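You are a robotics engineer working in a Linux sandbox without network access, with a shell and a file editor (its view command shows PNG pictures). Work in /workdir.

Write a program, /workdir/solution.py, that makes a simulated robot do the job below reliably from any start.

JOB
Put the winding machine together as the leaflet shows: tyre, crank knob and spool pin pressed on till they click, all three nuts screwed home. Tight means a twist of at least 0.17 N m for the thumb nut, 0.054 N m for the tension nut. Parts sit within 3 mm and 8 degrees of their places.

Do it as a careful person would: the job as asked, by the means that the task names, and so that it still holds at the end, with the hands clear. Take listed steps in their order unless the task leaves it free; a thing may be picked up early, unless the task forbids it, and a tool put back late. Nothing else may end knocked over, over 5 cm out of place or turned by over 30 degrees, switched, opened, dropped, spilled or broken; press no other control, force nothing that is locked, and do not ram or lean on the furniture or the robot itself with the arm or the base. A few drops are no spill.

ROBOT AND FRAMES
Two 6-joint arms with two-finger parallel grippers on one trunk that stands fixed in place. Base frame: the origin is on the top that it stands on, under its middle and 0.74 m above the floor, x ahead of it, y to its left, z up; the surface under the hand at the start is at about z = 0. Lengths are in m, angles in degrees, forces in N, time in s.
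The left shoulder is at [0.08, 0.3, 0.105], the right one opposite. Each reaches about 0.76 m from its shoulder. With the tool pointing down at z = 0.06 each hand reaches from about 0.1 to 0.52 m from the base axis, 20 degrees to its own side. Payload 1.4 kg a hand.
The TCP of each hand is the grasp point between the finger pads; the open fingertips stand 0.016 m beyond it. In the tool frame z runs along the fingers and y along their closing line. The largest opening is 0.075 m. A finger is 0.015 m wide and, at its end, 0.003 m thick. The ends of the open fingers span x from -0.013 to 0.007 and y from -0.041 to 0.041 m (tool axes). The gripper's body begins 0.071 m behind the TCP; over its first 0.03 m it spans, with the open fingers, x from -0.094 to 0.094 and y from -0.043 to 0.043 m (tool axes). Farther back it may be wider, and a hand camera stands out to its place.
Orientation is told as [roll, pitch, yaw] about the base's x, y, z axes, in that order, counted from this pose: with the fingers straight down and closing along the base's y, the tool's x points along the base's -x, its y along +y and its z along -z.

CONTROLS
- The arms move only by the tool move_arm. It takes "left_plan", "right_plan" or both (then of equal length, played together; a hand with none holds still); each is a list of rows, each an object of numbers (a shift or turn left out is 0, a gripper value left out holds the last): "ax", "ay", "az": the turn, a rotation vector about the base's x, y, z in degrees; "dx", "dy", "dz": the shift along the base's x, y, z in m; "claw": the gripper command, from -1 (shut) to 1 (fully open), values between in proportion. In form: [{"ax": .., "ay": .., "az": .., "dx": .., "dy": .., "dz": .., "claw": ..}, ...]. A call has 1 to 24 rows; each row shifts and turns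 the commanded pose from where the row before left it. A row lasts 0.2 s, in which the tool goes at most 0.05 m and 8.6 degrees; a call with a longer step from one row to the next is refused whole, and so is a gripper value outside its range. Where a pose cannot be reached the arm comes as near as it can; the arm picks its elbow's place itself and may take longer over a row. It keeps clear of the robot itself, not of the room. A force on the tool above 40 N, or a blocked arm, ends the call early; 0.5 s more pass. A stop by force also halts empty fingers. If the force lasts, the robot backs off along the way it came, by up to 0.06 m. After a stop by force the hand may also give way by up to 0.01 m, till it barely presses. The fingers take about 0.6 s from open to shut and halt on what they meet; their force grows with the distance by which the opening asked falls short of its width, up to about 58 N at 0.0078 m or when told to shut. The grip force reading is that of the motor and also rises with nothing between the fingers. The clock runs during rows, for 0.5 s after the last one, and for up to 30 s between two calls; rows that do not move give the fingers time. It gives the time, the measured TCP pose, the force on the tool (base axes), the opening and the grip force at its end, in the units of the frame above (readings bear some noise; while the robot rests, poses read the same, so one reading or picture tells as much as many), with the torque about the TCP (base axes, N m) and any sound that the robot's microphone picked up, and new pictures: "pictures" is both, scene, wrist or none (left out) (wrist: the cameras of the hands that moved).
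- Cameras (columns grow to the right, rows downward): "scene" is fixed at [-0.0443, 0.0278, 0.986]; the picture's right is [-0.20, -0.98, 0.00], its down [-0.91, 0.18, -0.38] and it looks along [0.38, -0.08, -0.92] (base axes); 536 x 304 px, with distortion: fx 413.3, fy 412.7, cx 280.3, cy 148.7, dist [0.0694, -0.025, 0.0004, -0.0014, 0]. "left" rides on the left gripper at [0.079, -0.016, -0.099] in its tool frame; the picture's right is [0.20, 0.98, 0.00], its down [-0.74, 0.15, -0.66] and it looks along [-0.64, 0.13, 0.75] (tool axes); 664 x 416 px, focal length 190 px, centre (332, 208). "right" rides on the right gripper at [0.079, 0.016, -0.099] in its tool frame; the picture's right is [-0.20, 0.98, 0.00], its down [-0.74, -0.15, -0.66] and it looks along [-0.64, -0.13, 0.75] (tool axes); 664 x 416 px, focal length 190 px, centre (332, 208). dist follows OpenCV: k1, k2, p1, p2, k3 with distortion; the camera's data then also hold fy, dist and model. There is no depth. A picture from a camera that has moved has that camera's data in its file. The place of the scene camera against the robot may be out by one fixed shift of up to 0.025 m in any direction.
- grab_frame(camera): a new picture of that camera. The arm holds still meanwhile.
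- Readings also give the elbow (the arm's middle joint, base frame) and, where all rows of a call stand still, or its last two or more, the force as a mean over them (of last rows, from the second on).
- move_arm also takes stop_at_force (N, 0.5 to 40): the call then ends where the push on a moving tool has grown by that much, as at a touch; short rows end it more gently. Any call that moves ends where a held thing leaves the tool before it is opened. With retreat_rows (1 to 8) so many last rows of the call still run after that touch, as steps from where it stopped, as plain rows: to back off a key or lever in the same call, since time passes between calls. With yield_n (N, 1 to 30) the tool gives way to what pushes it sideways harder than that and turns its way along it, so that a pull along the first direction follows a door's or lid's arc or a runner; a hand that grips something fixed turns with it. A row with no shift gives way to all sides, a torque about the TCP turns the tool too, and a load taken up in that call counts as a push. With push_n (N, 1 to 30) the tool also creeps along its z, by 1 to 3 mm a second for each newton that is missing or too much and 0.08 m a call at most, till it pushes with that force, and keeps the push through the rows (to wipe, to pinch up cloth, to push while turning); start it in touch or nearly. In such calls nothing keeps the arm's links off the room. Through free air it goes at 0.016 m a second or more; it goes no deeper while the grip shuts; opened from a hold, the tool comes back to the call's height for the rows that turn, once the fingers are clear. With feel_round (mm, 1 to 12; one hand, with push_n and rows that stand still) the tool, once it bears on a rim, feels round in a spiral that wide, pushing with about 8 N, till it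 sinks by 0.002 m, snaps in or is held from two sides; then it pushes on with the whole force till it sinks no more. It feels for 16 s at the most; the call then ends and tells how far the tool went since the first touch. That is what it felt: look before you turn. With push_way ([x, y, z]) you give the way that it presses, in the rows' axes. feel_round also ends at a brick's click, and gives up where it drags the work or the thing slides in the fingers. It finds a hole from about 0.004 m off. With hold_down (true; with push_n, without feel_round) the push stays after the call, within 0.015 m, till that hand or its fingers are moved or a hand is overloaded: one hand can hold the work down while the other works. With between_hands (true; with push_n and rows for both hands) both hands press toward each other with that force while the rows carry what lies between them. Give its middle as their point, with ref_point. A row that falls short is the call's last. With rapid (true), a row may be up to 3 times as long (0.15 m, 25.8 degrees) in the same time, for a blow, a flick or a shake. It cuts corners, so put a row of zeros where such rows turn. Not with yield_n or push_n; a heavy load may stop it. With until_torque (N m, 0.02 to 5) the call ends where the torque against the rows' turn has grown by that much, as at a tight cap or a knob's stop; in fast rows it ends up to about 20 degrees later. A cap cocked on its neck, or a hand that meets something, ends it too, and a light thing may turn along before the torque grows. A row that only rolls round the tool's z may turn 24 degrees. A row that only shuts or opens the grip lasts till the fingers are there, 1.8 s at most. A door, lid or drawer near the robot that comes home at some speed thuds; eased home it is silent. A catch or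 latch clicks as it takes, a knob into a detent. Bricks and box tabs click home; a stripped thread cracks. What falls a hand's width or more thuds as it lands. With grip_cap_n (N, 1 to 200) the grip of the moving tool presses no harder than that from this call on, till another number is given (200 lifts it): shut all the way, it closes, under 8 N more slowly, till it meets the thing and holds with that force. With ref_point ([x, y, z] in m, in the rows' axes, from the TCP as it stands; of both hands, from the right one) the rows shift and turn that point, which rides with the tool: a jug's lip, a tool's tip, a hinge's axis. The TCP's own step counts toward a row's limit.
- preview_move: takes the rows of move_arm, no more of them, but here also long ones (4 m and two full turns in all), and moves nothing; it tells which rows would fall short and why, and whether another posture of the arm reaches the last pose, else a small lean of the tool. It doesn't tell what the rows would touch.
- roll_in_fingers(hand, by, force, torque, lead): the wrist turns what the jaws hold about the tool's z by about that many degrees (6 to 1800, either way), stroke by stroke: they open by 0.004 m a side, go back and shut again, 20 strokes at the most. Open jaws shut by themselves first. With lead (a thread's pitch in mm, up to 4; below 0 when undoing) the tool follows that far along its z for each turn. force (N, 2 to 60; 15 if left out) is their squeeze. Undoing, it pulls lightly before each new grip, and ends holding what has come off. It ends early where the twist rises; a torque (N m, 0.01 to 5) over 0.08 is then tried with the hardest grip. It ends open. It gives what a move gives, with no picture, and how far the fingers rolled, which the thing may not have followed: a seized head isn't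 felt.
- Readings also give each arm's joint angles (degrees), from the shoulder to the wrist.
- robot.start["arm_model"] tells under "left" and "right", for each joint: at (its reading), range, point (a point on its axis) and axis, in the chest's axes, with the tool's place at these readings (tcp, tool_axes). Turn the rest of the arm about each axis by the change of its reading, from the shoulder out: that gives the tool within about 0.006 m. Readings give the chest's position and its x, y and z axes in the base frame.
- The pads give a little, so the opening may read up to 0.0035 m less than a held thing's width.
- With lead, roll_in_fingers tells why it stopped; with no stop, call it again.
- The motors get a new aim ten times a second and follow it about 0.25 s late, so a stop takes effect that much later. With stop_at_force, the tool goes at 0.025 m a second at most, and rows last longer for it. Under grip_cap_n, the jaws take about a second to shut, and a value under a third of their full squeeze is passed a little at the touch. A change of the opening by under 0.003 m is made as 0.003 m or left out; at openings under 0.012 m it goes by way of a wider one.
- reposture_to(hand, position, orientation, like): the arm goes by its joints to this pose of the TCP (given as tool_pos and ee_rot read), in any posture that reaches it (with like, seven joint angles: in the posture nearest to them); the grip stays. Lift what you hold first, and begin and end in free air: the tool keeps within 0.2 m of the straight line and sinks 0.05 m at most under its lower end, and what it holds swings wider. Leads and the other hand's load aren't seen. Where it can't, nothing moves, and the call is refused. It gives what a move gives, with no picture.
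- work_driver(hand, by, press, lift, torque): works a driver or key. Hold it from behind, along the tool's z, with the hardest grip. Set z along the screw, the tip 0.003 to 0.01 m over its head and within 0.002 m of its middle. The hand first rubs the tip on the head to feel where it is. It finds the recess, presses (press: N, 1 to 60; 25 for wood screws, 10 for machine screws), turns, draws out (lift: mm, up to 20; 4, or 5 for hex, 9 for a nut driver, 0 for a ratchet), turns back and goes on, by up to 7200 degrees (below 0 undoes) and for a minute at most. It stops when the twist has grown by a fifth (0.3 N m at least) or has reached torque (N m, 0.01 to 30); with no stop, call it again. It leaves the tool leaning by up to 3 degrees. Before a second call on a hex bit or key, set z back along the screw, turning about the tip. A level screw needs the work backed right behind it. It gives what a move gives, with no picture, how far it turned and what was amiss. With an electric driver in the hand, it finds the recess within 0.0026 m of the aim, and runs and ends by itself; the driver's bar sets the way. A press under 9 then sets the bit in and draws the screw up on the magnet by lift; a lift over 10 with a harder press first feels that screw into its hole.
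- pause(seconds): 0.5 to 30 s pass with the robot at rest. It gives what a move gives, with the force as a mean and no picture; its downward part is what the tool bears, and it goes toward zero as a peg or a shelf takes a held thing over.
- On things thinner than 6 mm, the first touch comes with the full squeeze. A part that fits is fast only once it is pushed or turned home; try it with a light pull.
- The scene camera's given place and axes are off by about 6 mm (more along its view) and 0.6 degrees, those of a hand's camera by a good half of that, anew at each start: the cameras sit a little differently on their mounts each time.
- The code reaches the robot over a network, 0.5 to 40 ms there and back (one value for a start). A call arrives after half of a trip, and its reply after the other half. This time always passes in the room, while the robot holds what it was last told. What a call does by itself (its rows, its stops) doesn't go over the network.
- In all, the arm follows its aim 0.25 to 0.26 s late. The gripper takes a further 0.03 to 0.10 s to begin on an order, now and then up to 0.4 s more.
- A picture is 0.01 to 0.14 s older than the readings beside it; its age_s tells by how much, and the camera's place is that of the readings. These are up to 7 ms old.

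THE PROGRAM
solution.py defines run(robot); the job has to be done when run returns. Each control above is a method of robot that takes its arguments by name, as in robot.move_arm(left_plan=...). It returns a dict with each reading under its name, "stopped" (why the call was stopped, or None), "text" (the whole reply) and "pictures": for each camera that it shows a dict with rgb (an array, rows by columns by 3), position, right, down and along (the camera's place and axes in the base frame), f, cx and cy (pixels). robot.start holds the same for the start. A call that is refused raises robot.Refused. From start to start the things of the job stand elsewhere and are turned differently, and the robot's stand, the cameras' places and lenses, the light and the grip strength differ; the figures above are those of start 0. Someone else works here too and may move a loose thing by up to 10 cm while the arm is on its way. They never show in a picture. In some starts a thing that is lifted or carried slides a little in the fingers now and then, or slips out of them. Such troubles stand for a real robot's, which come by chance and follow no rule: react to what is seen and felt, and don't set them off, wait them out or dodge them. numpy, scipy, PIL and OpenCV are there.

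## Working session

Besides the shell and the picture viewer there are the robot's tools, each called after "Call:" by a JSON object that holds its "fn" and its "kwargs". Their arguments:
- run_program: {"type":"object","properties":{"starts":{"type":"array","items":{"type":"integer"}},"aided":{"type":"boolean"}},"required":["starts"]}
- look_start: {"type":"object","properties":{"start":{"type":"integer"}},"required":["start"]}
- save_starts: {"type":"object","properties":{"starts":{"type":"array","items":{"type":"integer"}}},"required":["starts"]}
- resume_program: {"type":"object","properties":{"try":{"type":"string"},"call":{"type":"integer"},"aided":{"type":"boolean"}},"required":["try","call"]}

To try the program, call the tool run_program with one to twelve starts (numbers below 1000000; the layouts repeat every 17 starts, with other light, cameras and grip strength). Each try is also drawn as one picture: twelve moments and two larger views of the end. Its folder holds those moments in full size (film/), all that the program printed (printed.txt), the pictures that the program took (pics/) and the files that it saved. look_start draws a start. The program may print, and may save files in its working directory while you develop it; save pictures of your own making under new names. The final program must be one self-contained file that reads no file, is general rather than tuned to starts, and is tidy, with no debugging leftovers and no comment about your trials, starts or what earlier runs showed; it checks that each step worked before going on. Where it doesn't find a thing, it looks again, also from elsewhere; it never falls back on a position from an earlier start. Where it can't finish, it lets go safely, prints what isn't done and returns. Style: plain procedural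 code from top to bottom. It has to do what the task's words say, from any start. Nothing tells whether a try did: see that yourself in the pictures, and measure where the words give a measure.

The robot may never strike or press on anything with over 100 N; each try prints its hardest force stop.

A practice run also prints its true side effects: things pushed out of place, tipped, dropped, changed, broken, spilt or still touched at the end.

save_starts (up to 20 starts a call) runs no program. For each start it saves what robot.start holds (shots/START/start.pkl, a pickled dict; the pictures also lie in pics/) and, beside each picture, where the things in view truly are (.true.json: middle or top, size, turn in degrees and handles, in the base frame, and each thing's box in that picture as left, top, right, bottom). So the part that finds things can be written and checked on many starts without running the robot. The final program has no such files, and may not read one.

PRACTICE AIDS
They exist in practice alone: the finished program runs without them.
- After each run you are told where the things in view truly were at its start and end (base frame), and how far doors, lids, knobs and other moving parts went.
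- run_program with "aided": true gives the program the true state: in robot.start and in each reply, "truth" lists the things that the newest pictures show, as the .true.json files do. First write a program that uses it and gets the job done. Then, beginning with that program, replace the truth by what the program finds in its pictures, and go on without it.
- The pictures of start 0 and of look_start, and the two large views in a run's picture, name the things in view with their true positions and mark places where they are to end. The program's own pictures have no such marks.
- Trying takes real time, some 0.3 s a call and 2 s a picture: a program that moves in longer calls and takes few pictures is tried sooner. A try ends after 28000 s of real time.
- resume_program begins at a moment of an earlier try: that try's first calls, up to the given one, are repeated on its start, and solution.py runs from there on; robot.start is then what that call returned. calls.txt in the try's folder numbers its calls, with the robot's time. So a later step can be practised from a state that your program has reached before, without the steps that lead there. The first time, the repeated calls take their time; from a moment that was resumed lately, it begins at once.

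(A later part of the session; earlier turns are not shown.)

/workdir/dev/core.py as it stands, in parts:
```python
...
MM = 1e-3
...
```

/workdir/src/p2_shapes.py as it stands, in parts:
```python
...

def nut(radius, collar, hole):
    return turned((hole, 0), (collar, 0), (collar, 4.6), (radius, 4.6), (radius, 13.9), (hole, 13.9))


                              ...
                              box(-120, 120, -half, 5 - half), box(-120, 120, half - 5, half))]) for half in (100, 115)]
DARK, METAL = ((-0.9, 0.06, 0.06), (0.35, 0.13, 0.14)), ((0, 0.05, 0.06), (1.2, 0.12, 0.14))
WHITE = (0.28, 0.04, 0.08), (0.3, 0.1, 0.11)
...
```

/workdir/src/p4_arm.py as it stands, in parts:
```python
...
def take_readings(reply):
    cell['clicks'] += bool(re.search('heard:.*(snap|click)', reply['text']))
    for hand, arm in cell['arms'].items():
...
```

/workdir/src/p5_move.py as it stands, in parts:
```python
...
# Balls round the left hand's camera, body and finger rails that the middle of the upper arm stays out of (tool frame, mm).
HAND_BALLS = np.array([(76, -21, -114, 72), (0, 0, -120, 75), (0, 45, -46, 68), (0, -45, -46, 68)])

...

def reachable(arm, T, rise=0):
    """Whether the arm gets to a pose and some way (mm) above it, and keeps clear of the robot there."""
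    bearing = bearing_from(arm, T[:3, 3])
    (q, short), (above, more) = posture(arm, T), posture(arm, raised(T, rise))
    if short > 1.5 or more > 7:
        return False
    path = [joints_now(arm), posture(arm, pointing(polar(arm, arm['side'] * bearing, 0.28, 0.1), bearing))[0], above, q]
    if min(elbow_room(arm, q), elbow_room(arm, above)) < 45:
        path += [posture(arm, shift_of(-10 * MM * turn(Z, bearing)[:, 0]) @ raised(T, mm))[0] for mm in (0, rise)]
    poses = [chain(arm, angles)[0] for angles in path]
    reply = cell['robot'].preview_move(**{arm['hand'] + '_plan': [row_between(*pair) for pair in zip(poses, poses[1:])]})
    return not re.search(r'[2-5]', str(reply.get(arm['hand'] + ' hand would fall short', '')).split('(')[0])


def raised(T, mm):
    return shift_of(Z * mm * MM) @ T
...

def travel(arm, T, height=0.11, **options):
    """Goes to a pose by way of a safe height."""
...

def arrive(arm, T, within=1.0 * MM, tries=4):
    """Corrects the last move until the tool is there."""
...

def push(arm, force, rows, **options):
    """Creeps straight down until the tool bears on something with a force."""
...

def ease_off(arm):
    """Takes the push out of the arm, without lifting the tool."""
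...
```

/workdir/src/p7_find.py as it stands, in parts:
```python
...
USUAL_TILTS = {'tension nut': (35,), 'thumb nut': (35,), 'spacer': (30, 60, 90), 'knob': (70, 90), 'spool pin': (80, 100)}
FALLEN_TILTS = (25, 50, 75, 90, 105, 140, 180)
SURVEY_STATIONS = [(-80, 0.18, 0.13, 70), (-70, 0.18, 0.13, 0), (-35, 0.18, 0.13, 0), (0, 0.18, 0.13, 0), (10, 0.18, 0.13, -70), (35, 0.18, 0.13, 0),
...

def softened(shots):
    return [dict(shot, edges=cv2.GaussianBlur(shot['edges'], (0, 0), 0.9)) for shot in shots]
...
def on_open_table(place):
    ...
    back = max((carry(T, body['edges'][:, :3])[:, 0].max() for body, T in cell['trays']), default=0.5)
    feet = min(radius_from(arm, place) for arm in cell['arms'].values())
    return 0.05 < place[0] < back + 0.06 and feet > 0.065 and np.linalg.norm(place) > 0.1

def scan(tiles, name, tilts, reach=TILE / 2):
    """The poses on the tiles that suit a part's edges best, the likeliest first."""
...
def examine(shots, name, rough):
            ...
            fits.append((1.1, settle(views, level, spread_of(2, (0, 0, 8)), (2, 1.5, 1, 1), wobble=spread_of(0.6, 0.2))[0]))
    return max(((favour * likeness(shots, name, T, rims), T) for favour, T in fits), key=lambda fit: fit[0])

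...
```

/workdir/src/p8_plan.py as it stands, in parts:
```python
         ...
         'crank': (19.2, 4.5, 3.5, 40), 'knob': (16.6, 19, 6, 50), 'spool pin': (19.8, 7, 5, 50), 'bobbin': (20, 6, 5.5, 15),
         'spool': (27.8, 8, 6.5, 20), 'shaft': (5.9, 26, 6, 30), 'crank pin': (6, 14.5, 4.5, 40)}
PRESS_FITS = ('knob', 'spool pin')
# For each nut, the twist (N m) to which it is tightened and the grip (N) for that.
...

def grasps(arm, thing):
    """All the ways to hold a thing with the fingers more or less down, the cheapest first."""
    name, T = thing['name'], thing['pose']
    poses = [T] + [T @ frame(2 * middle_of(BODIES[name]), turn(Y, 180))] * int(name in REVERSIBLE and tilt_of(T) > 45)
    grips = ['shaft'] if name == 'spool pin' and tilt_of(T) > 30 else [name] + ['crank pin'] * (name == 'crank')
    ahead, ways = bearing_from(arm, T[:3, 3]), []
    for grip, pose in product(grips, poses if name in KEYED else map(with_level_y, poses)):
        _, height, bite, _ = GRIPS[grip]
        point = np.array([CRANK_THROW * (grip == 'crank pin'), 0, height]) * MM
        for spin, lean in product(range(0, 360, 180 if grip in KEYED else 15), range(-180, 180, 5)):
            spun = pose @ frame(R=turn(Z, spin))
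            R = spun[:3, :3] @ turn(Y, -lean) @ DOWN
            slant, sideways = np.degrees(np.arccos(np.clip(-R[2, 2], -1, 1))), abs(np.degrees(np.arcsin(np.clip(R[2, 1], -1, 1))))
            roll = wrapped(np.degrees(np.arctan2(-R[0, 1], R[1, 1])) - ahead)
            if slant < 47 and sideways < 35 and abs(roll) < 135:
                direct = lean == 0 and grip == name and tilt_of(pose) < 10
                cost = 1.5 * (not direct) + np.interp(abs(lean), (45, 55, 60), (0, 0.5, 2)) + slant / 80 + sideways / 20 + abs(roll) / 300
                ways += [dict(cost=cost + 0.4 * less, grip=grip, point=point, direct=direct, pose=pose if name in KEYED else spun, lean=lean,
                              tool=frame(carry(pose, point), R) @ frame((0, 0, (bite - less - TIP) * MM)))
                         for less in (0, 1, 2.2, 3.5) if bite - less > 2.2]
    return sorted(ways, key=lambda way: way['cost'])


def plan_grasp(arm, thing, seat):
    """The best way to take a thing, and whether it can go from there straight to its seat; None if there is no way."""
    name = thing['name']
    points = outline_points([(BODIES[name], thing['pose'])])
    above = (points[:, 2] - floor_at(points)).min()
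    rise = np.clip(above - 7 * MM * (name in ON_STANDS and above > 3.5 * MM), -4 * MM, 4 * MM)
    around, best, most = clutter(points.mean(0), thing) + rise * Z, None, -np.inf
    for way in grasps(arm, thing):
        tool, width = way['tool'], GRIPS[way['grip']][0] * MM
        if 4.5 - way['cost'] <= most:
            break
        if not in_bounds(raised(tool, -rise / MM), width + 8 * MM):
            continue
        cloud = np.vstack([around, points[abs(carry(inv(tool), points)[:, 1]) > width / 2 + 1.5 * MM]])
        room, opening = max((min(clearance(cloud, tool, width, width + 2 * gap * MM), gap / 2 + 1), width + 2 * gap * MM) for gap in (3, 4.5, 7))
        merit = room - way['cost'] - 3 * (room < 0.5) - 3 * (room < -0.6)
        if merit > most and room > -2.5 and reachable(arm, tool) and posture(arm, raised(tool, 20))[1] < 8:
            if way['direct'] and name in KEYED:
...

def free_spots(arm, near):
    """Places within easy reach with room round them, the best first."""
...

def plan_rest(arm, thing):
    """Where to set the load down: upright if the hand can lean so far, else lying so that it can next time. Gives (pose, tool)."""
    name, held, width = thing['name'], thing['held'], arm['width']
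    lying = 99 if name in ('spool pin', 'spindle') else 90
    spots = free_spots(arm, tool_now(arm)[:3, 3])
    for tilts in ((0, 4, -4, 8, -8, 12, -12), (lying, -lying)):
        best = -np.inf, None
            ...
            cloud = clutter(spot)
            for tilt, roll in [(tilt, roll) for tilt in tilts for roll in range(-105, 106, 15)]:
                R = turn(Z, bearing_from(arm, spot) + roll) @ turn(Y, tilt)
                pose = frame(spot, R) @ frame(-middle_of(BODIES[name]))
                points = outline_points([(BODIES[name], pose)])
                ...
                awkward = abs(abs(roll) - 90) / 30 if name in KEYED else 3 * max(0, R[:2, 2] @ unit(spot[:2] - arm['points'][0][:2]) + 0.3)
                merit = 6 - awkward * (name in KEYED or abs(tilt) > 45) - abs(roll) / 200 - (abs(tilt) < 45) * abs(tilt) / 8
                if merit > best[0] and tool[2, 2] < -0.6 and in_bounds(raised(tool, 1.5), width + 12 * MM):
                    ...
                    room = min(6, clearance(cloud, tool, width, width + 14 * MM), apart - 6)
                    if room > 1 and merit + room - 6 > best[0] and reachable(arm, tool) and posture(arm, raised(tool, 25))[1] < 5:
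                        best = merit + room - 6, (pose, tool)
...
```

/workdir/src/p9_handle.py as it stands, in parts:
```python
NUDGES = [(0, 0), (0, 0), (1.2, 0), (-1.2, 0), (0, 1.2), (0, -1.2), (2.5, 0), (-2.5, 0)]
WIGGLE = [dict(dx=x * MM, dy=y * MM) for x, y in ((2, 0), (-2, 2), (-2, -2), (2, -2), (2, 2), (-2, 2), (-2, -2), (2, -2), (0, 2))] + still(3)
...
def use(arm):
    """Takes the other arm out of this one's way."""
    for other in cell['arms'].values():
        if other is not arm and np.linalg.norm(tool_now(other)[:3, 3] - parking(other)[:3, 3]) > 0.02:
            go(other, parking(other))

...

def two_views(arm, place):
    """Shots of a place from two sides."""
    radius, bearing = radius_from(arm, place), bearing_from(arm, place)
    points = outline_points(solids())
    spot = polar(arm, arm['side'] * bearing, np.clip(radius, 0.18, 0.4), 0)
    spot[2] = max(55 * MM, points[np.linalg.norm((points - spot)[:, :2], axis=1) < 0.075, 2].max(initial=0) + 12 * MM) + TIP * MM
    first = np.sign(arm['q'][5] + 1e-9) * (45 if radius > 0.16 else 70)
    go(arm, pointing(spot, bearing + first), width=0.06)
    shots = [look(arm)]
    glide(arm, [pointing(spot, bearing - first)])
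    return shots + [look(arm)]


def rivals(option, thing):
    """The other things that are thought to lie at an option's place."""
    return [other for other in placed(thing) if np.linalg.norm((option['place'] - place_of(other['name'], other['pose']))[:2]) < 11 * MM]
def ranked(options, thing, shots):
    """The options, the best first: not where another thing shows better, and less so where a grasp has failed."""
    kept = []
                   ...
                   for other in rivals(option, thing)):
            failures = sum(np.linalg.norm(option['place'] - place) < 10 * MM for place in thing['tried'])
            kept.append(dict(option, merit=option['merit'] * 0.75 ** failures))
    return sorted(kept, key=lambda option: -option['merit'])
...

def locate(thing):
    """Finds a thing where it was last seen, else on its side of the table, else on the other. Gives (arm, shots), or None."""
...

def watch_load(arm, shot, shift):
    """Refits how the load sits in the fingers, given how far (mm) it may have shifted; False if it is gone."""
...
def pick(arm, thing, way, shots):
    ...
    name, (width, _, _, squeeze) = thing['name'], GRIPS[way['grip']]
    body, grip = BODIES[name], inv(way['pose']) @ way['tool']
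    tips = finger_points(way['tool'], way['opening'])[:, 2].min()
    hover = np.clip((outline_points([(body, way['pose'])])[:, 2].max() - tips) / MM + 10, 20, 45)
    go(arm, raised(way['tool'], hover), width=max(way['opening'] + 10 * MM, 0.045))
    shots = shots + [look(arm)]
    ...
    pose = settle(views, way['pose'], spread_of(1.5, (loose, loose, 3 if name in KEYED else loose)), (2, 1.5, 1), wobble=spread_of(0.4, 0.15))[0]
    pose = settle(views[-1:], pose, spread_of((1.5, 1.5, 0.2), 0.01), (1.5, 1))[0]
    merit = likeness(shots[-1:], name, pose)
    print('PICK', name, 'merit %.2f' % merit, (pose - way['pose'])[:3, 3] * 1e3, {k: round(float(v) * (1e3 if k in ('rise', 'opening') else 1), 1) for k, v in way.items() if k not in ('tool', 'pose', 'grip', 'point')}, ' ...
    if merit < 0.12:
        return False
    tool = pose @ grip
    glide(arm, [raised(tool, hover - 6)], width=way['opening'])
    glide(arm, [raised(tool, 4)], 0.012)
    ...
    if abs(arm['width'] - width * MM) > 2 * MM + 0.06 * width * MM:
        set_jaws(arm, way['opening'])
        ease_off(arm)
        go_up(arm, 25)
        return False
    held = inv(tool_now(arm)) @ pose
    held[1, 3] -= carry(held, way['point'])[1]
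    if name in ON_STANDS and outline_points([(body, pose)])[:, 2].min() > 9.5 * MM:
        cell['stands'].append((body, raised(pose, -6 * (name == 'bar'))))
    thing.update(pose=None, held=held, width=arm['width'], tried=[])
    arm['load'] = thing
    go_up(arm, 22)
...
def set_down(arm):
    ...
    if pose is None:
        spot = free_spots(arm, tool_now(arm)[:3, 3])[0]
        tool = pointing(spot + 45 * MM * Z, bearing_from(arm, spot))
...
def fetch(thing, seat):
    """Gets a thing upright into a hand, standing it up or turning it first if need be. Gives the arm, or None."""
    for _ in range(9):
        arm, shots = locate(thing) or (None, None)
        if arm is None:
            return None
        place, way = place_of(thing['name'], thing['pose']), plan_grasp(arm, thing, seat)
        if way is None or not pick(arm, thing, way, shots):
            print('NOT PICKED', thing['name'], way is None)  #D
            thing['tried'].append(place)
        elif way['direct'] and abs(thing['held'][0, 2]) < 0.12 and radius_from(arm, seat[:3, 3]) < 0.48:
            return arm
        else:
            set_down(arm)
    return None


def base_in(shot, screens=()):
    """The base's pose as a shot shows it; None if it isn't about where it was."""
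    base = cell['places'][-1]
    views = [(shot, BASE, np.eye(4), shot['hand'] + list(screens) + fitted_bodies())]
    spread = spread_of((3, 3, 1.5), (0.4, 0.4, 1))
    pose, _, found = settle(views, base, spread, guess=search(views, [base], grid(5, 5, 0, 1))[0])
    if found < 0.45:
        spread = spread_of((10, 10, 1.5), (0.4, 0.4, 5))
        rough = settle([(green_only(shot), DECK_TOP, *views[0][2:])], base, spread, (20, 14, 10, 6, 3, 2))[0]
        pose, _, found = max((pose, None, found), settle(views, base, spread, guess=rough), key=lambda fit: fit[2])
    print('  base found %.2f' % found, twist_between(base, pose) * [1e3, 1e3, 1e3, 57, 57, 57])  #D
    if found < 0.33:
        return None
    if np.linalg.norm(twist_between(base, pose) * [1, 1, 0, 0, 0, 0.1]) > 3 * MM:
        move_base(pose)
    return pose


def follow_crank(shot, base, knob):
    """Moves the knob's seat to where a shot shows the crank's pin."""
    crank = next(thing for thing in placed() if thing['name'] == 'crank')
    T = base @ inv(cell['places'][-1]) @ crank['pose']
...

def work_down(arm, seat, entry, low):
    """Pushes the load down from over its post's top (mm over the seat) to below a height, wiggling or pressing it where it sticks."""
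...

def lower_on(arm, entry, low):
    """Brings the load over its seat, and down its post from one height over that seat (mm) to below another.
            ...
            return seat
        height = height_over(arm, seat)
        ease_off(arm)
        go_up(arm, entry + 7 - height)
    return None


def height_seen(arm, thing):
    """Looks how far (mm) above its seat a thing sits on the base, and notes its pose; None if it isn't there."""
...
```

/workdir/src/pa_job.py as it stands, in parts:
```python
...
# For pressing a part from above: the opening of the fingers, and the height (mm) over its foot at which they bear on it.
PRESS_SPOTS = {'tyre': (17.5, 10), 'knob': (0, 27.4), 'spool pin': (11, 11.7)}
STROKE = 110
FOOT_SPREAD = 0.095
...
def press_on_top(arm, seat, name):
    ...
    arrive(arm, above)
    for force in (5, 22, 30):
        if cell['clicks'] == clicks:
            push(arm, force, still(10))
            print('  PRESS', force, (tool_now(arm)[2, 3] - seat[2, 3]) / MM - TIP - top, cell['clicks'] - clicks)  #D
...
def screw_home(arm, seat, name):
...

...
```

```bash
cd /workdir; cat > tmp/g4.py <<'E'
import sys; sys.path.insert(0,'/workdir/dev')
from harness import *
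import core; from core import *
class Fake:
    def preview_move(s,**k): return {}
for s in range(17):
    f=Fake(); f.start=pickle.load(open('/workdir/shots/%d/start.pkl'%s,'rb')); H['truth']={}; core.check=check; prestock(core,f,s); H['core']=core
    for t in cell['things']:
      if t['pose'] is None or radius_from(t['arm'],place_of(t['name'],t['pose']))>0.135: continue
      for A in cell['arms'].values():
        out=[]; seen=set()
        for w in grasps(A,t):
            k=(w['lean'],tuple(w['tool'][:3,1].round(2)))
            if k in seen or not in_bounds(w['tool'],0.02): continue
            seen.add(k); q,sh=posture(A,w['tool'])
            if sh<1.5: out.append((round(min(elbow_room(A,q),elbow_room(A,posture(A,raised(w['tool'],25))[0]))),w['lean'],round(wrist_roll(dict(A,q=q))),round(float(w['cost']),1)))
        print(s,t['name'],A['hand'][0],'r%.3f'%radius_from(A,place_of(t['name'],t['pose'])),sorted(out)[::-1][:3] if A is t['arm'] else sorted(out,key=lambda o:o[3])[:2],'direct',sorted([o for o in out if o[1]==0])[::-1][:1],flush=True)
E
python tmp/g4.py
```

```text
0 knob l r0.118 [(29, 45, -17, 3.5), (25, 50, -18, 3.7), (20, 55, -20, 3.9)] direct []
0 knob r r0.556 [(203, -95, -114, 5.0), (182, 115, 60, 5.0)] direct []
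5 tyre l r0.084 [(2, -25, -12, 2.3), (-1, -20, -13, 2.3), (-3, -25, -18, 2.4)] direct [(-15, 0, -20, 0.1)]
5 tyre r r0.562 [(210, -10, -117, 2.0), (223, -15, -117, 2.1)] direct []
6 tyre l r0.093 [(-1, -10, -23, 2.2), (-4, -10, -15, 2.1), (-5, 5, -23, 2.1)] direct [(-6, 0, -20, 0.1)]
6 tyre r r0.554 [] direct []
7 bobbin l r0.133 [(44, -35, -16, 2.9), (43, -30, -17, 2.9), (42, -25, -19, 2.8)] direct [(23, 0, -30, 0.1)]
7 bobbin r r0.558 [(77, 20, -12, 2.2), (162, 25, 3, 2.2)] direct []
8 knob l r0.131 [(50, -100, 51, 6.9), (46, -95, 53, 6.9), (42, -90, 56, 6.9)] direct []
8 knob r r0.523 [(114, 110, -20, 3.8), (161, 115, -20, 3.9)] direct []
9 tyre l r0.124 [(37, -35, -14, 2.5), (36, -30, -16, 2.4), (34, -25, -18, 1.9)] direct [(15, 0, -29, 0.1)]
9 tyre r r0.503 [(176, 0, 76, 0.3), (177, 0, -80, 0.3)] direct [(207, 0, -110, 0.4)]
9 knob l r0.106 [(35, 55, -43, 5.0), (32, 60, -45, 6.5), (29, 55, -29, 3.3)] direct []
9 knob r r0.620 [(229, 125, 34, 4.6), (224, 115, 36, 4.8)] direct []
9 bobbin l r0.092 [(2, -15, -17, 2.7), (-2, -10, -19, 2.6), (-7, -5, -22, 2.1)] direct [(-12, 0, -25, 0.5)]
9 bobbin r r0.548 [(123, 20, 6, 2.7), (104, 20, -9, 2.7)] direct []
10 spindle l r0.091 [(14, -45, -8, 2.2), (12, -40, -9, 2.1), (12, -45, -12, 2.2)] direct [(-10, 0, -20, 0.1)]
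10 spindle r r0.607 [(199, 35, 5, 2.0), (192, 35, -8, 2.0)] direct []
11 tyre l r0.122 [(34, -30, -17, 2.4), (31, -25, -18, 2.3), (27, -20, -20, 1.9)] direct [(7, 0, -28, 0.1)]
11 tyre r r0.493 [(143, 0, -63, 0.2), (168, 0, 63, 0.2)] direct [(218, 0, 108, 0.4)]
12 knob l r0.103 [(1, -60, 110, 6.3), (0, -65, 103, 6.2), (-1, -70, 97, 6.2)] direct []
12 knob r r0.656 [] direct []
13 bobbin l r0.111 [(14, -40, -6, 3.0), (11, -35, -8, 2.0), (9, -40, -2, 2.9)] direct [(-13, 0, -17, 0.1)]
13 bobbin r r0.589 [(164, 30, 3, 1.9), (161, 30, -11, 1.9)] direct []
16 spindle l r0.123 [(35, -40, -15, 2.1), (34, -45, -13, 2.2), (31, -35, -16, 2.1)] direct [(6, 0, -20, 0.1)]
16 spindle r r0.549 [(89, 20, 5, 1.8), (111, 20, -10, 1.8)] direct []
16 tyre l r0.100 [(11, -30, -11, 2.4), (8, -25, -12, 2.3), (8, -30, -17, 2.4)] direct [(-9, 0, -21, 0.1)]
16 tyre r r0.605 [(119, 30, 6, 2.3), (128, 30, -8, 2.3)] direct []
```

```bash
cd /workdir; cat > tmp/patch.py <<'E'
def sub(path,*pairs):
    s=open('/workdir/src/'+path).read()
    for a,b in pairs:
        if isinstance(a,tuple): i=s.index(a[0]); j=s.index(a[1],i+1) if a[1] else len(s); s=s[:i]+b+s[j:]
        else:
            assert s.count(a)==1,(path,a,s.count(a)); s=s.replace(a,b)
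    open('/workdir/src/'+path,'w').write(s)
E
python - <<'E'
import sys; sys.path.insert(0,'/workdir/tmp')
from patch import sub
sub('p2_shapes.py',("((0, 0.05, 0.06), (1.2, 0.12, 0.14))","((0, 0.09, 0.15), (1.2, 0.15, 0.24))"))
sub('p4_arm.py',("    cell['clicks'] += bool(","    cell['time'] = reply['time']\n    cell['clicks'] += bool("))
sub('p5_move.py',
("HAND_BALLS = np.array([(76, -21, -114, 72), (0, 0, -120, 75), (0, 45, -46, 68), (0, -45, -46, 68)])","HAND_BALLS = np.array([(76, -21, -114, 71), (-44, 0, -120, 70), (-5, 42, -47, 73), (-5, -42, -47, 73)])"),
(("def reachable","def raised"),'''def reachable(arm, T, rise=0):
    """Whether the arm gets to a pose and some way (mm) above it, and keeps clear of the robot there."""
    bearing = bearing_from(arm, T[:3, 3])
    (q, short), (above, more) = posture(arm, T), posture(arm, raised(T, rise))
    if short > 1.5 or more > 7:
        return False
    easy = posture(arm, pointing(polar(arm, np.clip(arm['side'] * bearing, -60, 60), 0.3, 0.1), bearing))[0]
    poses = [chain(arm, angles)[0] for angles in (joints_now(arm), easy, above, q)]
    reply = cell['robot'].preview_move(**{arm['hand'] + '_plan': [row_between(*pair) for pair in zip(poses, poses[1:])]})
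    return not re.search('[23]', str(reply.get(arm['hand'] + ' hand would fall short', '')).split('(')[0])


'''),
(("def travel","def arrive"),'''def aloft(arm, T, height):
    """A pose lifted to a height, and moved away from the arm's foot as far as it needs there."""
    T = raised(T, (height - T[2, 3]) / MM)
    for _ in range(8):
        if radius_from(arm, T[:3, 3]) > 0.175 or elbow_room(arm, posture(arm, T)[0]) > 28:
            break
        T = shift_of(12 * MM * turn(Z, bearing_from(arm, T[:3, 3]))[:, 0]) @ T
    return T


def travel(arm, T, height=0.11, **options):
    """Goes to a pose by way of a safe height."""
    goals = [aloft(arm, pose, height) for pose in (tool_now(arm), T) if pose[2, 3] < height - 3 * MM]
    return glide(arm, goals + [T], **options)


'''),
(("def push","def ease_off"),'''def push(arm, force, rows, way=-Z, **options):
    """Creeps straight on, downward unless told otherwise, until the tool bears on something with a force."""
    here = joints_now(arm)
    ahead = solve(arm, shift_of(20 * MM * way) @ tool_now(arm), here)[0]
    way = unit(chain(arm, ahead)[0][:3, 3] - chain(arm, here)[0][:3, 3])
    return send(arm, rows, push_n=force, push_way=way.tolist(), **options)


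'''))
sub('p7_find.py',
(("    feet = min(","def scan"),'''    on_foot = any((abs(place - arm['points'][0])[:2] < (0.05, 0.11)).all() for arm in cell['arms'].values())
    return 0.04 < place[0] < back + 0.03 and not on_foot and np.linalg.norm(place) > 0.09


'''),
("""    return max(((favour * likeness""","""        if name in LYING_TILTS and abs(tilt_of(free) - LYING_TILTS[name]) < 25:
            lying = resting(name, place_of(name, free @ inv(centre)), turn(Z, yaw_of(free[:, [2]])) @ turn(Y, LYING_TILTS[name])) @ centre
            lying = settle(centred, lying, spread_of((2, 2, 0.5), (0, 0, 10)), (2, 1.5, 1, 1), wobble=spread_of(0.6, 0.2))[0]
            fits.append((1.15, lying @ inv(centre)))
    return max(((favour * likeness"""),
("def softened",'''def resting(name, place, R):
    """The pose of a part that is turned by R and rests on the floor with its middle over a place."""
    T = frame(place, R) @ frame(-middle_of(BODIES[name]))
    return raised(T, (floor_at(place[None])[0] - carry(T, BODIES[name]['edges'][:, :3])[:, 2].min()) / MM)


def softened'''),
("FALLEN_TILTS =","LYING_TILTS = {'spacer': 90, 'knob': 89, 'spool pin': 99, 'spindle': 99}\nFALLEN_TILTS ="))
sub('p8_plan.py',
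("'crank pin': (6, 14.5, 4.5, 40)}","'crank pin': (6, 14.5, 4.5, 40),\n         'knob ends': (26.5, 13.9, 6, 20), 'spacer ends': (19, 10, 5.5, 20)}"),
(("def grasps","def free_spots"),'''def grasps(arm, thing):
    """All the ways to hold a thing with the fingers more or less down, the cheapest first."""
    name, T = thing['name'], thing['pose']
    poses = [T] + [T @ frame(2 * middle_of(BODIES[name]), turn(Y, 180))] * int(name in REVERSIBLE and tilt_of(T) > 45)
    grips = ['shaft'] if name == 'spool pin' and tilt_of(T) > 30 else [name] + ['crank pin'] * (name == 'crank')
    grips += [name + ' ends'] * int(name in ('knob', 'spacer') and tilt_of(T) > 60)
    ahead, ways = bearing_from(arm, T[:3, 3]), []
    for grip, pose in product(grips, poses if name in KEYED else map(with_level_y, poses)):
        _, height, bite, _ = GRIPS[grip]
        point, endwise = np.array([CRANK_THROW * (grip == 'crank pin'), 0, height]) * MM, grip.endswith('ends')
        for spin, lean in product(range(0, 360, 180 if grip in KEYED else 15), (-90, 90) if endwise else range(-180, 180, 5)):
            spun = pose @ frame(R=turn(Z, spin))
            R = spun[:3, :3] @ turn(Y, -lean) @ turn(Z, 90 * endwise) @ DOWN
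            slant, sideways = np.degrees(np.arccos(np.clip(-R[2, 2], -1, 1))), abs(np.degrees(np.arcsin(np.clip(R[2, 1], -1, 1))))
            roll = wrapped(np.degrees(np.arctan2(-R[0, 1], R[1, 1])) - ahead)
            if slant < 47 and sideways < 35 and abs(roll) < 135:
                direct = lean == 0 and grip == name and tilt_of(pose) < 10
                cost = 1.5 * (not direct) + np.interp(abs(lean), (45, 55, 60), (0, 0.5, 2)) + slant / 80 + sideways / 20 + abs(roll) / 300
                ways += [dict(cost=cost + 0.4 * less, grip=grip, point=point, direct=direct, pose=pose if name in KEYED else spun, lean=lean,
                              tool=frame(carry(pose, point), R) @ frame((0, 0, (bite - less - TIP) * MM)))
                         for less in (0, 1, 2.2, 3.5) if bite - less + 4 * abs(R[2, 0]) > 2.2]
    return sorted(ways, key=lambda way: way['cost'])


def plan_grasp(arm, thing, seat):
    """The best way to take a thing, and whether it can go from there straight to its seat; None if there is no way."""
    name = thing['name']
    points = outline_points([(BODIES[name], thing['pose'])])
    above = (points[:, 2] - floor_at(points)).min()
    rise = np.clip(above - 7 * MM * (name in ON_STANDS and above > 3.5 * MM), -4 * MM, 4 * MM)
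    around, best, most, previews = clutter(points.mean(0), thing) + rise * Z, None, -np.inf, 0
    for way in grasps(arm, thing):
        tool, width = way['tool'], GRIPS[way['grip']][0] * MM
        if 4.5 - way['cost'] <= most or previews > 60:
            break
        if not in_bounds(raised(tool, -rise / MM), width + 8 * MM):
            continue
        (q, short), hover = posture(arm, tool), np.clip((points[:, 2].max() - finger_points(tool, width)[:, 2].min()) / MM + 10, 20, 45)
        if short > 1.5:
            continue
        failures = sum(np.linalg.norm(twist_between(tool, other) * [1, 1, 1, 0.04, 0.04, 0.04]) < 0.016 for other in thing['shunned'])
        penalty = way['cost'] + 2 * failures + max(0, 28 - elbow_room(arm, q)) / 5
        if 4.5 - penalty <= most or elbow_room(arm, q) < -12:
            continue
        cloud = np.vstack([around, points[abs(carry(inv(tool), points)[:, 1]) > width / 2 + 1.5 * MM]])
        room, opening = max((min(clearance(cloud, tool, width, width + 2 * gap * MM), gap / 2 + 1), width + 2 * gap * MM) for gap in (3, 4.5, 7))
        merit = room - penalty - 3 * (room < 0.5) - 3 * (room < -0.6)
        if merit <= most or room < -2.5:
            continue
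        previews += 1
        if reachable(arm, tool, hover):
            if way['direct'] and name in KEYED:
                way['direct'] = all(reachable(arm, raised(T @ inv(way['pose']) @ tool, 25)) for T in (seat, frame(seat[:3, 3], cell['places'][-1][:3, :3])))
                merit -= 1.45 * (not way['direct'])
            if merit > most:
                best, most = dict(way, opening=opening, hover=hover), merit
                best.update(room=room, rise=rise, elbow=elbow_room(arm, q), previews=previews)  #D
    return best


'''),
(("def free_spots","def plan_rest"),'''def free_spots(arm, owner):
    """Places within easy reach of a part's own arm with room round them, the best for the arm that holds it first."""
    rims = outline_points(cell['trays'])
    spots = np.array([polar(owner, bearing, radius, 0) for bearing in range(-60, 31, 3) for radius in np.arange(0.23, 0.38, 0.015)])
    spots = spots[(spots[:, 1] < rims[:, 1].max()) & (spots[:, 1] > rims[:, 1].min()) & (floor_at(spots) < DECK * MM)]
    spots[:, 2] = floor_at(spots)
    points = outline_points(solids())[::2, :2]
    room = np.array([np.linalg.norm(points - spot[:2], axis=1).min() for spot in spots])
    worth = np.minimum(room, 0.05) - 0.04 * np.linalg.norm(spots - tool_now(arm)[:3, 3], axis=1) - 0.1 * abs(radius_from(owner, spots) - 0.28)
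    worth -= 0.3 * np.maximum(radius_from(arm, spots) - 0.45, 0)
    chosen = []
    for spot in spots[np.argsort(-worth)][:120]:
        chosen += [spot] * all(np.linalg.norm(spot - other) > 0.03 for other in chosen)
    return chosen[:5]


'''),
("""    lying = 99 if name in ('spool pin', 'spindle') else 90
    spots = free_spots(arm, tool_now(arm)[:3, 3])
""","""    lying, spots, foot = LYING_TILTS.get(name, 90), free_spots(arm, thing['arm']), thing['arm']['points'][0]
"""),
(("                pose = frame(spot, R) @","                merit = 6 -"),"""                pose = resting(name, spot, R)
                points, tool = outline_points([(BODIES[name], pose)]), pose @ inv(held)
                awkward = abs(abs(roll) - 90) / 30 if name in KEYED else 3 * max(0, R[:2, 2] @ unit((spot - foot)[:2]) + 0.3)
"""),
("reachable(arm, tool) and posture(arm, raised(tool, 25))[1] < 5:","reachable(arm, tool, 25):"),
("for tilt, roll in [(tilt, roll) for tilt in tilts for roll in range(-105, 106, 15)]:","for tilt, roll in product(tilts, range(-180, 180, 15)):"),
)
sub('p9_handle.py',
("NUDGES = [(0, 0), (0, 0), (1.2, 0), (-1.2, 0), (0, 1.2), (0, -1.2), (2.5, 0), (-2.5, 0)]","TIME_LIMIT = 2000\nNUDGES = [(0, 0), (0, 0), (-1.3, 0), (1.3, 0), (0, 1.5), (0, -1.5), (-2.7, 0), (2.7, 0), (0, 3), (0, -3)]"),
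(("def two_views","def rivals"),'''def two_views(arm, place):
    """Shots of a place from two sides."""
    radius, bearing = radius_from(arm, place), bearing_from(arm, place)
    points = outline_points(solids())
    spot = polar(arm, arm['side'] * bearing, np.interp(radius, (0.18, 0.4, 0.46, 0.7), (0.18, 0.4, 0.42, 0.66)), 0)
    spot[2] = max(55 * MM, points[np.linalg.norm((points - spot)[:, :2], axis=1) < 0.075, 2].max(initial=0) + 12 * MM) + TIP * MM
    first, lean = np.copysign(np.interp(radius, (0.15, 0.17, 0.46, 0.52), (70, 45, 45, 25)), -wrist_roll(arm)), np.interp(radius, (0.42, 0.58), (0, 40))
    views = [frame(spot, turn(Z, bearing) @ turn(Y, -lean) @ turn(Z, aside) @ DOWN) for aside in (first, -first)]
    go(arm, views[0], width=0.06)
    shots = [look(arm)]
    glide(arm, views[1:])
    return shots + [look(arm)]


'''),
("""            failures = sum(np.linalg.norm(option['place'] - place) < 10 * MM for place in thing['tried'])
            kept.append(dict(option, merit=option['merit'] * 0.75 ** failures))""","""            failures = sum(np.linalg.norm(option['place'] - place) < 10 * MM for place in thing['empty'])
            kept.append(dict(option, merit=option['merit'] * 0.75 ** failures))"""),
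("and less so where a grasp has failed","and less so where a grasp has found nothing"),
(("def locate","def watch_load"),'''def other_arm(arm):
    return next(other for other in cell['arms'].values() if other is not arm)


def locate(thing, helper):
    """Finds a thing where it was last seen, else on its side of the table, else on the other.

    Gives the arm that is to take it (its own, unless that is too far off or needs a helper) and that arm's shots; or None."""
    own, other = thing['arm'], other_arm(thing['arm'])
    usual = FALLEN_TILTS if thing['fell'] else USUAL_TILTS.get(thing['name'])
    for viewer, tilts, least in ((None, None, 0.22), (own, usual, 0.27), (other, usual, 0.3), (own, FALLEN_TILTS, 0.2)):
        roughs = [] if thing['pose'] is None else [thing['pose']]
        if cell['time'] > TIME_LIMIT:
            break
        if viewer is not None:
            thing.update(pose=None, fell=tilts == FALLEN_TILTS)
            use(viewer)
            roughs = seek(viewer, thing, survey(viewer), tilts)
        for rough in roughs:
            near, far = (radius_from(arm, place_of(thing['name'], rough)) for arm in (own, other))
            arm = other if near > max(0.5, far) or helper and near < 0.14 and far < 0.66 else own
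            use(arm)
            shots = close_look(arm, thing, rough, least)
            if shots:
                return arm, shots
    return None


'''),
("""    for other in cell['arms'].values():
        if other is not arm and np.linalg.norm(tool_now(other)[:3, 3] - parking(other)[:3, 3]) > 0.02:
            go(other, parking(other))""","""    other = other_arm(arm)
    if np.linalg.norm(tool_now(other)[:3, 3] - parking(other)[:3, 3]) > 0.02:
        go(other, parking(other))"""),
("""    body, grip = BODIES[name], inv(way['pose']) @ way['tool']
    tips = finger_points(way['tool'], way['opening'])[:, 2].min()
    hover = np.clip((outline_points([(body, way['pose'])])[:, 2].max() - tips) / MM + 10, 20, 45)
""","""    body, grip, hover = BODIES[name], inv(way['pose']) @ way['tool'], way['hover']
"""),
("""    pose = settle(views[-1:], pose, spread_of((1.5, 1.5, 0.2), 0.01), (1.5, 1))[0]
""","""    pose = max([pose, search(views[-1:], [pose], grid(5, 5, 0, 0.7))[0]], key=lambda T: likeness(shots[-1:], name, T) * (1.2 if T is pose else 1))
    pose = settle(views[-1:], pose, spread_of((1.5, 1.5, 0.2), 0.01), (1.5, 1))[0]
"""),
("""    if merit < 0.12:
        return False
""","""    if merit < 0.12:
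        thing['empty'].append(place_of(name, pose))
        return False
"""),
("""        set_jaws(arm, way['opening'])
        ease_off(arm)
""","""        thing['empty'] += [place_of(name, pose)] * int(arm['width'] < width * MM)
        set_jaws(arm, way['opening'])
        ease_off(arm)
"""),
("    held[1, 3] -= carry(held, way['point'])[1]\n","    held[1:3, 3] -= carry(held, way['point'])[1], GRIP_CREEP * MM\n"),
("tried=[])\n    arm['load']","empty=[], shunned=[])\n    arm['load']"),
("free_spots(arm, tool_now(arm)[:3, 3])[0]","free_spots(arm, thing['arm'])[0]"),
(("    for _ in range(9):\n        arm, shots","def follow_crank"),'''    for _ in range(9):
        arm, shots = locate(thing, len(thing['shunned']) % 2) or (None, None)
        if arm is None:
            return None
        way = plan_grasp(arm, thing, seat)
        if way is None or not pick(arm, thing, way, shots):
            print('NOT PICKED', thing['name'], way is None)  #D
            thing['shunned'].append(way['tool'] if way else np.eye(4))
        elif way['direct'] and abs(thing['held'][0, 2]) < 0.12 and arm is thing['arm']:
            return arm
        else:
            set_down(arm)
    return None


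def base_in(shot, screens=()):
    """The base's pose as a shot shows it; None if it isn't about where it was."""
    base, screens = cell['places'][-1], shot['hand'] + list(screens) + fitted_bodies()
    views, green = [(shot, BASE, np.eye(4), screens)], [(green_only(shot), DECK_TOP, np.eye(4), screens)]
    spread = spread_of((4, 4, 3), (0.7, 0.7, 1.5))
    guesses = [base, search([(softened([shot])[0], BASE, np.eye(4), screens)], [base], grid(6, 6, 6, 1.5))[0],
               settle(green, base, spread, (10, 6, 4, 3, 2))[0]]
    pose, _, found = max((settle(views, base, spread, (2, 1.5, 1, 1), guess) for guess in guesses), key=lambda fit: fit[2])
    if found < 0.45:
        spread = spread_of((10, 10, 3), (0.7, 0.7, 5))
        rough = settle(green, base, spread, (20, 14, 10, 6, 3, 2))[0]
        pose, _, found = max((pose, None, found), settle(views, base, spread, guess=rough), key=lambda fit: fit[2])
    print('  base found %.2f' % found, twist_between(base, pose) * [1e3, 1e3, 1e3, 57, 57, 57])  #D
    if found < 0.33:
        return None
    if np.linalg.norm(twist_between(base, pose) * [1, 1, 0, 0, 0, 0.1]) > 3 * MM:
        move_base(pose)
    return pose


'''),
(("def work_down","def lower_on"),'''def press_held(arm, seat):
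    """Presses the load home, harder till it clicks."""
    clicks = cell['clicks']
    for force in (22, 30):
        if holding(arm) and cell['clicks'] == clicks:
            push(arm, force, still(12))
            print('  PRESS', force, height_over(arm, seat), cell['clicks'] - clicks)  #D


def work_down(arm, seat, entry, low):
    """Pushes the load down from over its post's top (mm over the seat) to below a height, wiggling or pressing it where it sticks."""
    push(arm, 5, still((entry - low) / 2.2 + 8))
    if holding(arm) and arm['load']['name'] in PRESS_FITS:
        press_held(arm, seat)
    elif holding(arm) and low < height_over(arm, seat) < entry - 3.5:
        print('  wiggle at', height_over(arm, seat))  #D
        push(arm, 6, WIGGLE)
    return holding(arm) and height_over(arm, seat) < low


'''),
("""        height = height_over(arm, seat)
        ease_off(arm)
""","""        height = height_over(arm, seat)
        if abs(height - entry) < 4 and name not in KEYED + PRESS_FITS:
            # The load stands on its post, which tells how far along the camera's line of sight it really is.
            sight = thing['held'][:3, 3] - camera_on_tool(arm)[:3, 3]
            thing['held'][:3, 3] += 0.7 * sight / sight[2] * (height - entry + 0.3) * MM
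        ease_off(arm)
"""))
sub('p8_plan.py',("PRESS_FITS =","# How much higher (mm) a part comes to sit in the fingers than the pictures before the grasp suggest.\nGRIP_CREEP = 1.1\nPRESS_FITS ="))
sub('pa_job.py',
("roll_to(arm, STROKE, width","roll_to(arm, -STROKE, width"),
("seated = bool(roll_to(arm, -STROKE, until","seated = bool(roll_to(arm, STROKE, until"),
("roll_to(arm, STROKE - 70, 3,","roll_to(arm, 70 - STROKE, 3,"),
("            roll_to(arm, -STROKE, until_torque=0.07)\n        let_go","            roll_to(arm, STROKE, until_torque=0.07)\n        let_go"),
("fell=False, tried=[])","fell=False, empty=[], shunned=[])"),
("""    for force in (5, 22, 30):
        if cell['clicks'] == clicks:
""","""    for force in (5, 22, 30):
        if cell['clicks'] == clicks and tool_now(arm)[2, 3] > above[2, 3] - 13 * MM:
"""),
("'tyre': (17.5, 10), 'knob': (0, 27.4), ","'tyre': (17.5, 10), "),
("fast = screw_home(arm, seat, name) if name in TWISTS else name not in PRESS_SPOTS or cell['clicks'] > clicks","fast = screw_home(arm, seat, name) if name in TWISTS else name not in CLICKERS or cell['clicks'] > clicks"),
("(name in TWISTS or name in PRESS_SPOTS)","(name in TWISTS or name in CLICKERS)"),
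("STROKE = 110","CLICKERS = ('tyre', 'knob', 'spool pin')\nSTROKE = 110"),
)
sub('p2_shapes.py',("def nut(radius, collar, hole):\n    return turned((hole, 0), (collar, 0), (collar, 4.6), (radius, 4.6), (radius, 13.9), (hole, 13.9))","def nut(radius, collar, hole):\n    return turned((hole, 0), (collar, 0), (collar, 4.6), (radius, 4.6), (radius, 13.9), (hole, 13.9))"))
E
python dev/build.py; grep -h "SEEN t" runs/023_start*/log.txt | cut -c1-150 | head -14; python - <<'E'
import pickle
d=pickle.load(open('/workdir/shots/5/start.pkl','rb'))
import json,glob
for t in json.load(open(glob.glob('/workdir/shots/5/pics/*scene.true.json')[0])):
    if isinstance(t,dict): print(t['name'],t.get('size'),t.get('foot_top_z'))
E
```

```text
SEEN tyre merit 0.77 [-0.4  0.   0.4] true [-26. -22.] y58 t0 z[16, 26]
SEEN thumb nut merit 0.63 [ 0.4 -0.8  4. ] true [-72. -21.] y-133 t0 z[48, 62] [ 139. -348.] y-36 t0 z[6, 20]
SEEN thumb nut merit 0.65 [ 0.4 -0.8  3.6] true [-72. -21.] y-131 t0 z[48, 62] [ 139. -348.] y-36 t0 z[6, 20]
SEEN thumb nut merit 0.63 [ 0.  -0.8  4. ] true [-72. -23.] y-135 t0 z[48, 62] [ 145. -345.] y-35 t0 z[6, 20]
SEEN tension nut merit 0.58 [ 0.  -0.4  0.8] true [-46.  38.] y-65 t0 z[35, 49]
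SEEN thumb nut merit 0.64 [ 0.4 -0.8  3.2] true [ 122. -300.] y-5 t0 z[6, 20] [-72. -22.] y91 t0 z[48, 62]
SEEN thumb nut merit 0.59 [ 0.8 -0.4  4. ] true [ 122. -300.] y-5 t0 z[6, 20] [-72. -22.] y88 t0 z[48, 62]
SEEN thumb nut merit 0.65 [ 0.8 -0.8  3.2] true [ 122. -300.] y-5 t0 z[6, 20] [-72. -22.] y86 t0 z[48, 62]
SEEN thumb nut merit 0.62 [ 0.  -0.8  4. ] true [-72. -21.] y-139 t0 z[48, 62] [ 153. -340.] y9 t0 z[6, 20]
SEEN thumb nut merit 0.67 [ 0.  -0.8  3.6] true [-72. -21.] y-141 t0 z[48, 62] [ 153. -340.] y9 t0 z[6, 20]
SEEN thumb nut merit 0.63 [ 0.  -0.8  3.6] true [-72. -20.] y-141 t0 z[48, 62] [ 153. -340.] y9 t0 z[6, 20]
SEEN tension nut merit 0.54 [0.4 0.  0.8] true [-44.  38.] y-74 t0 z[35, 49]
```

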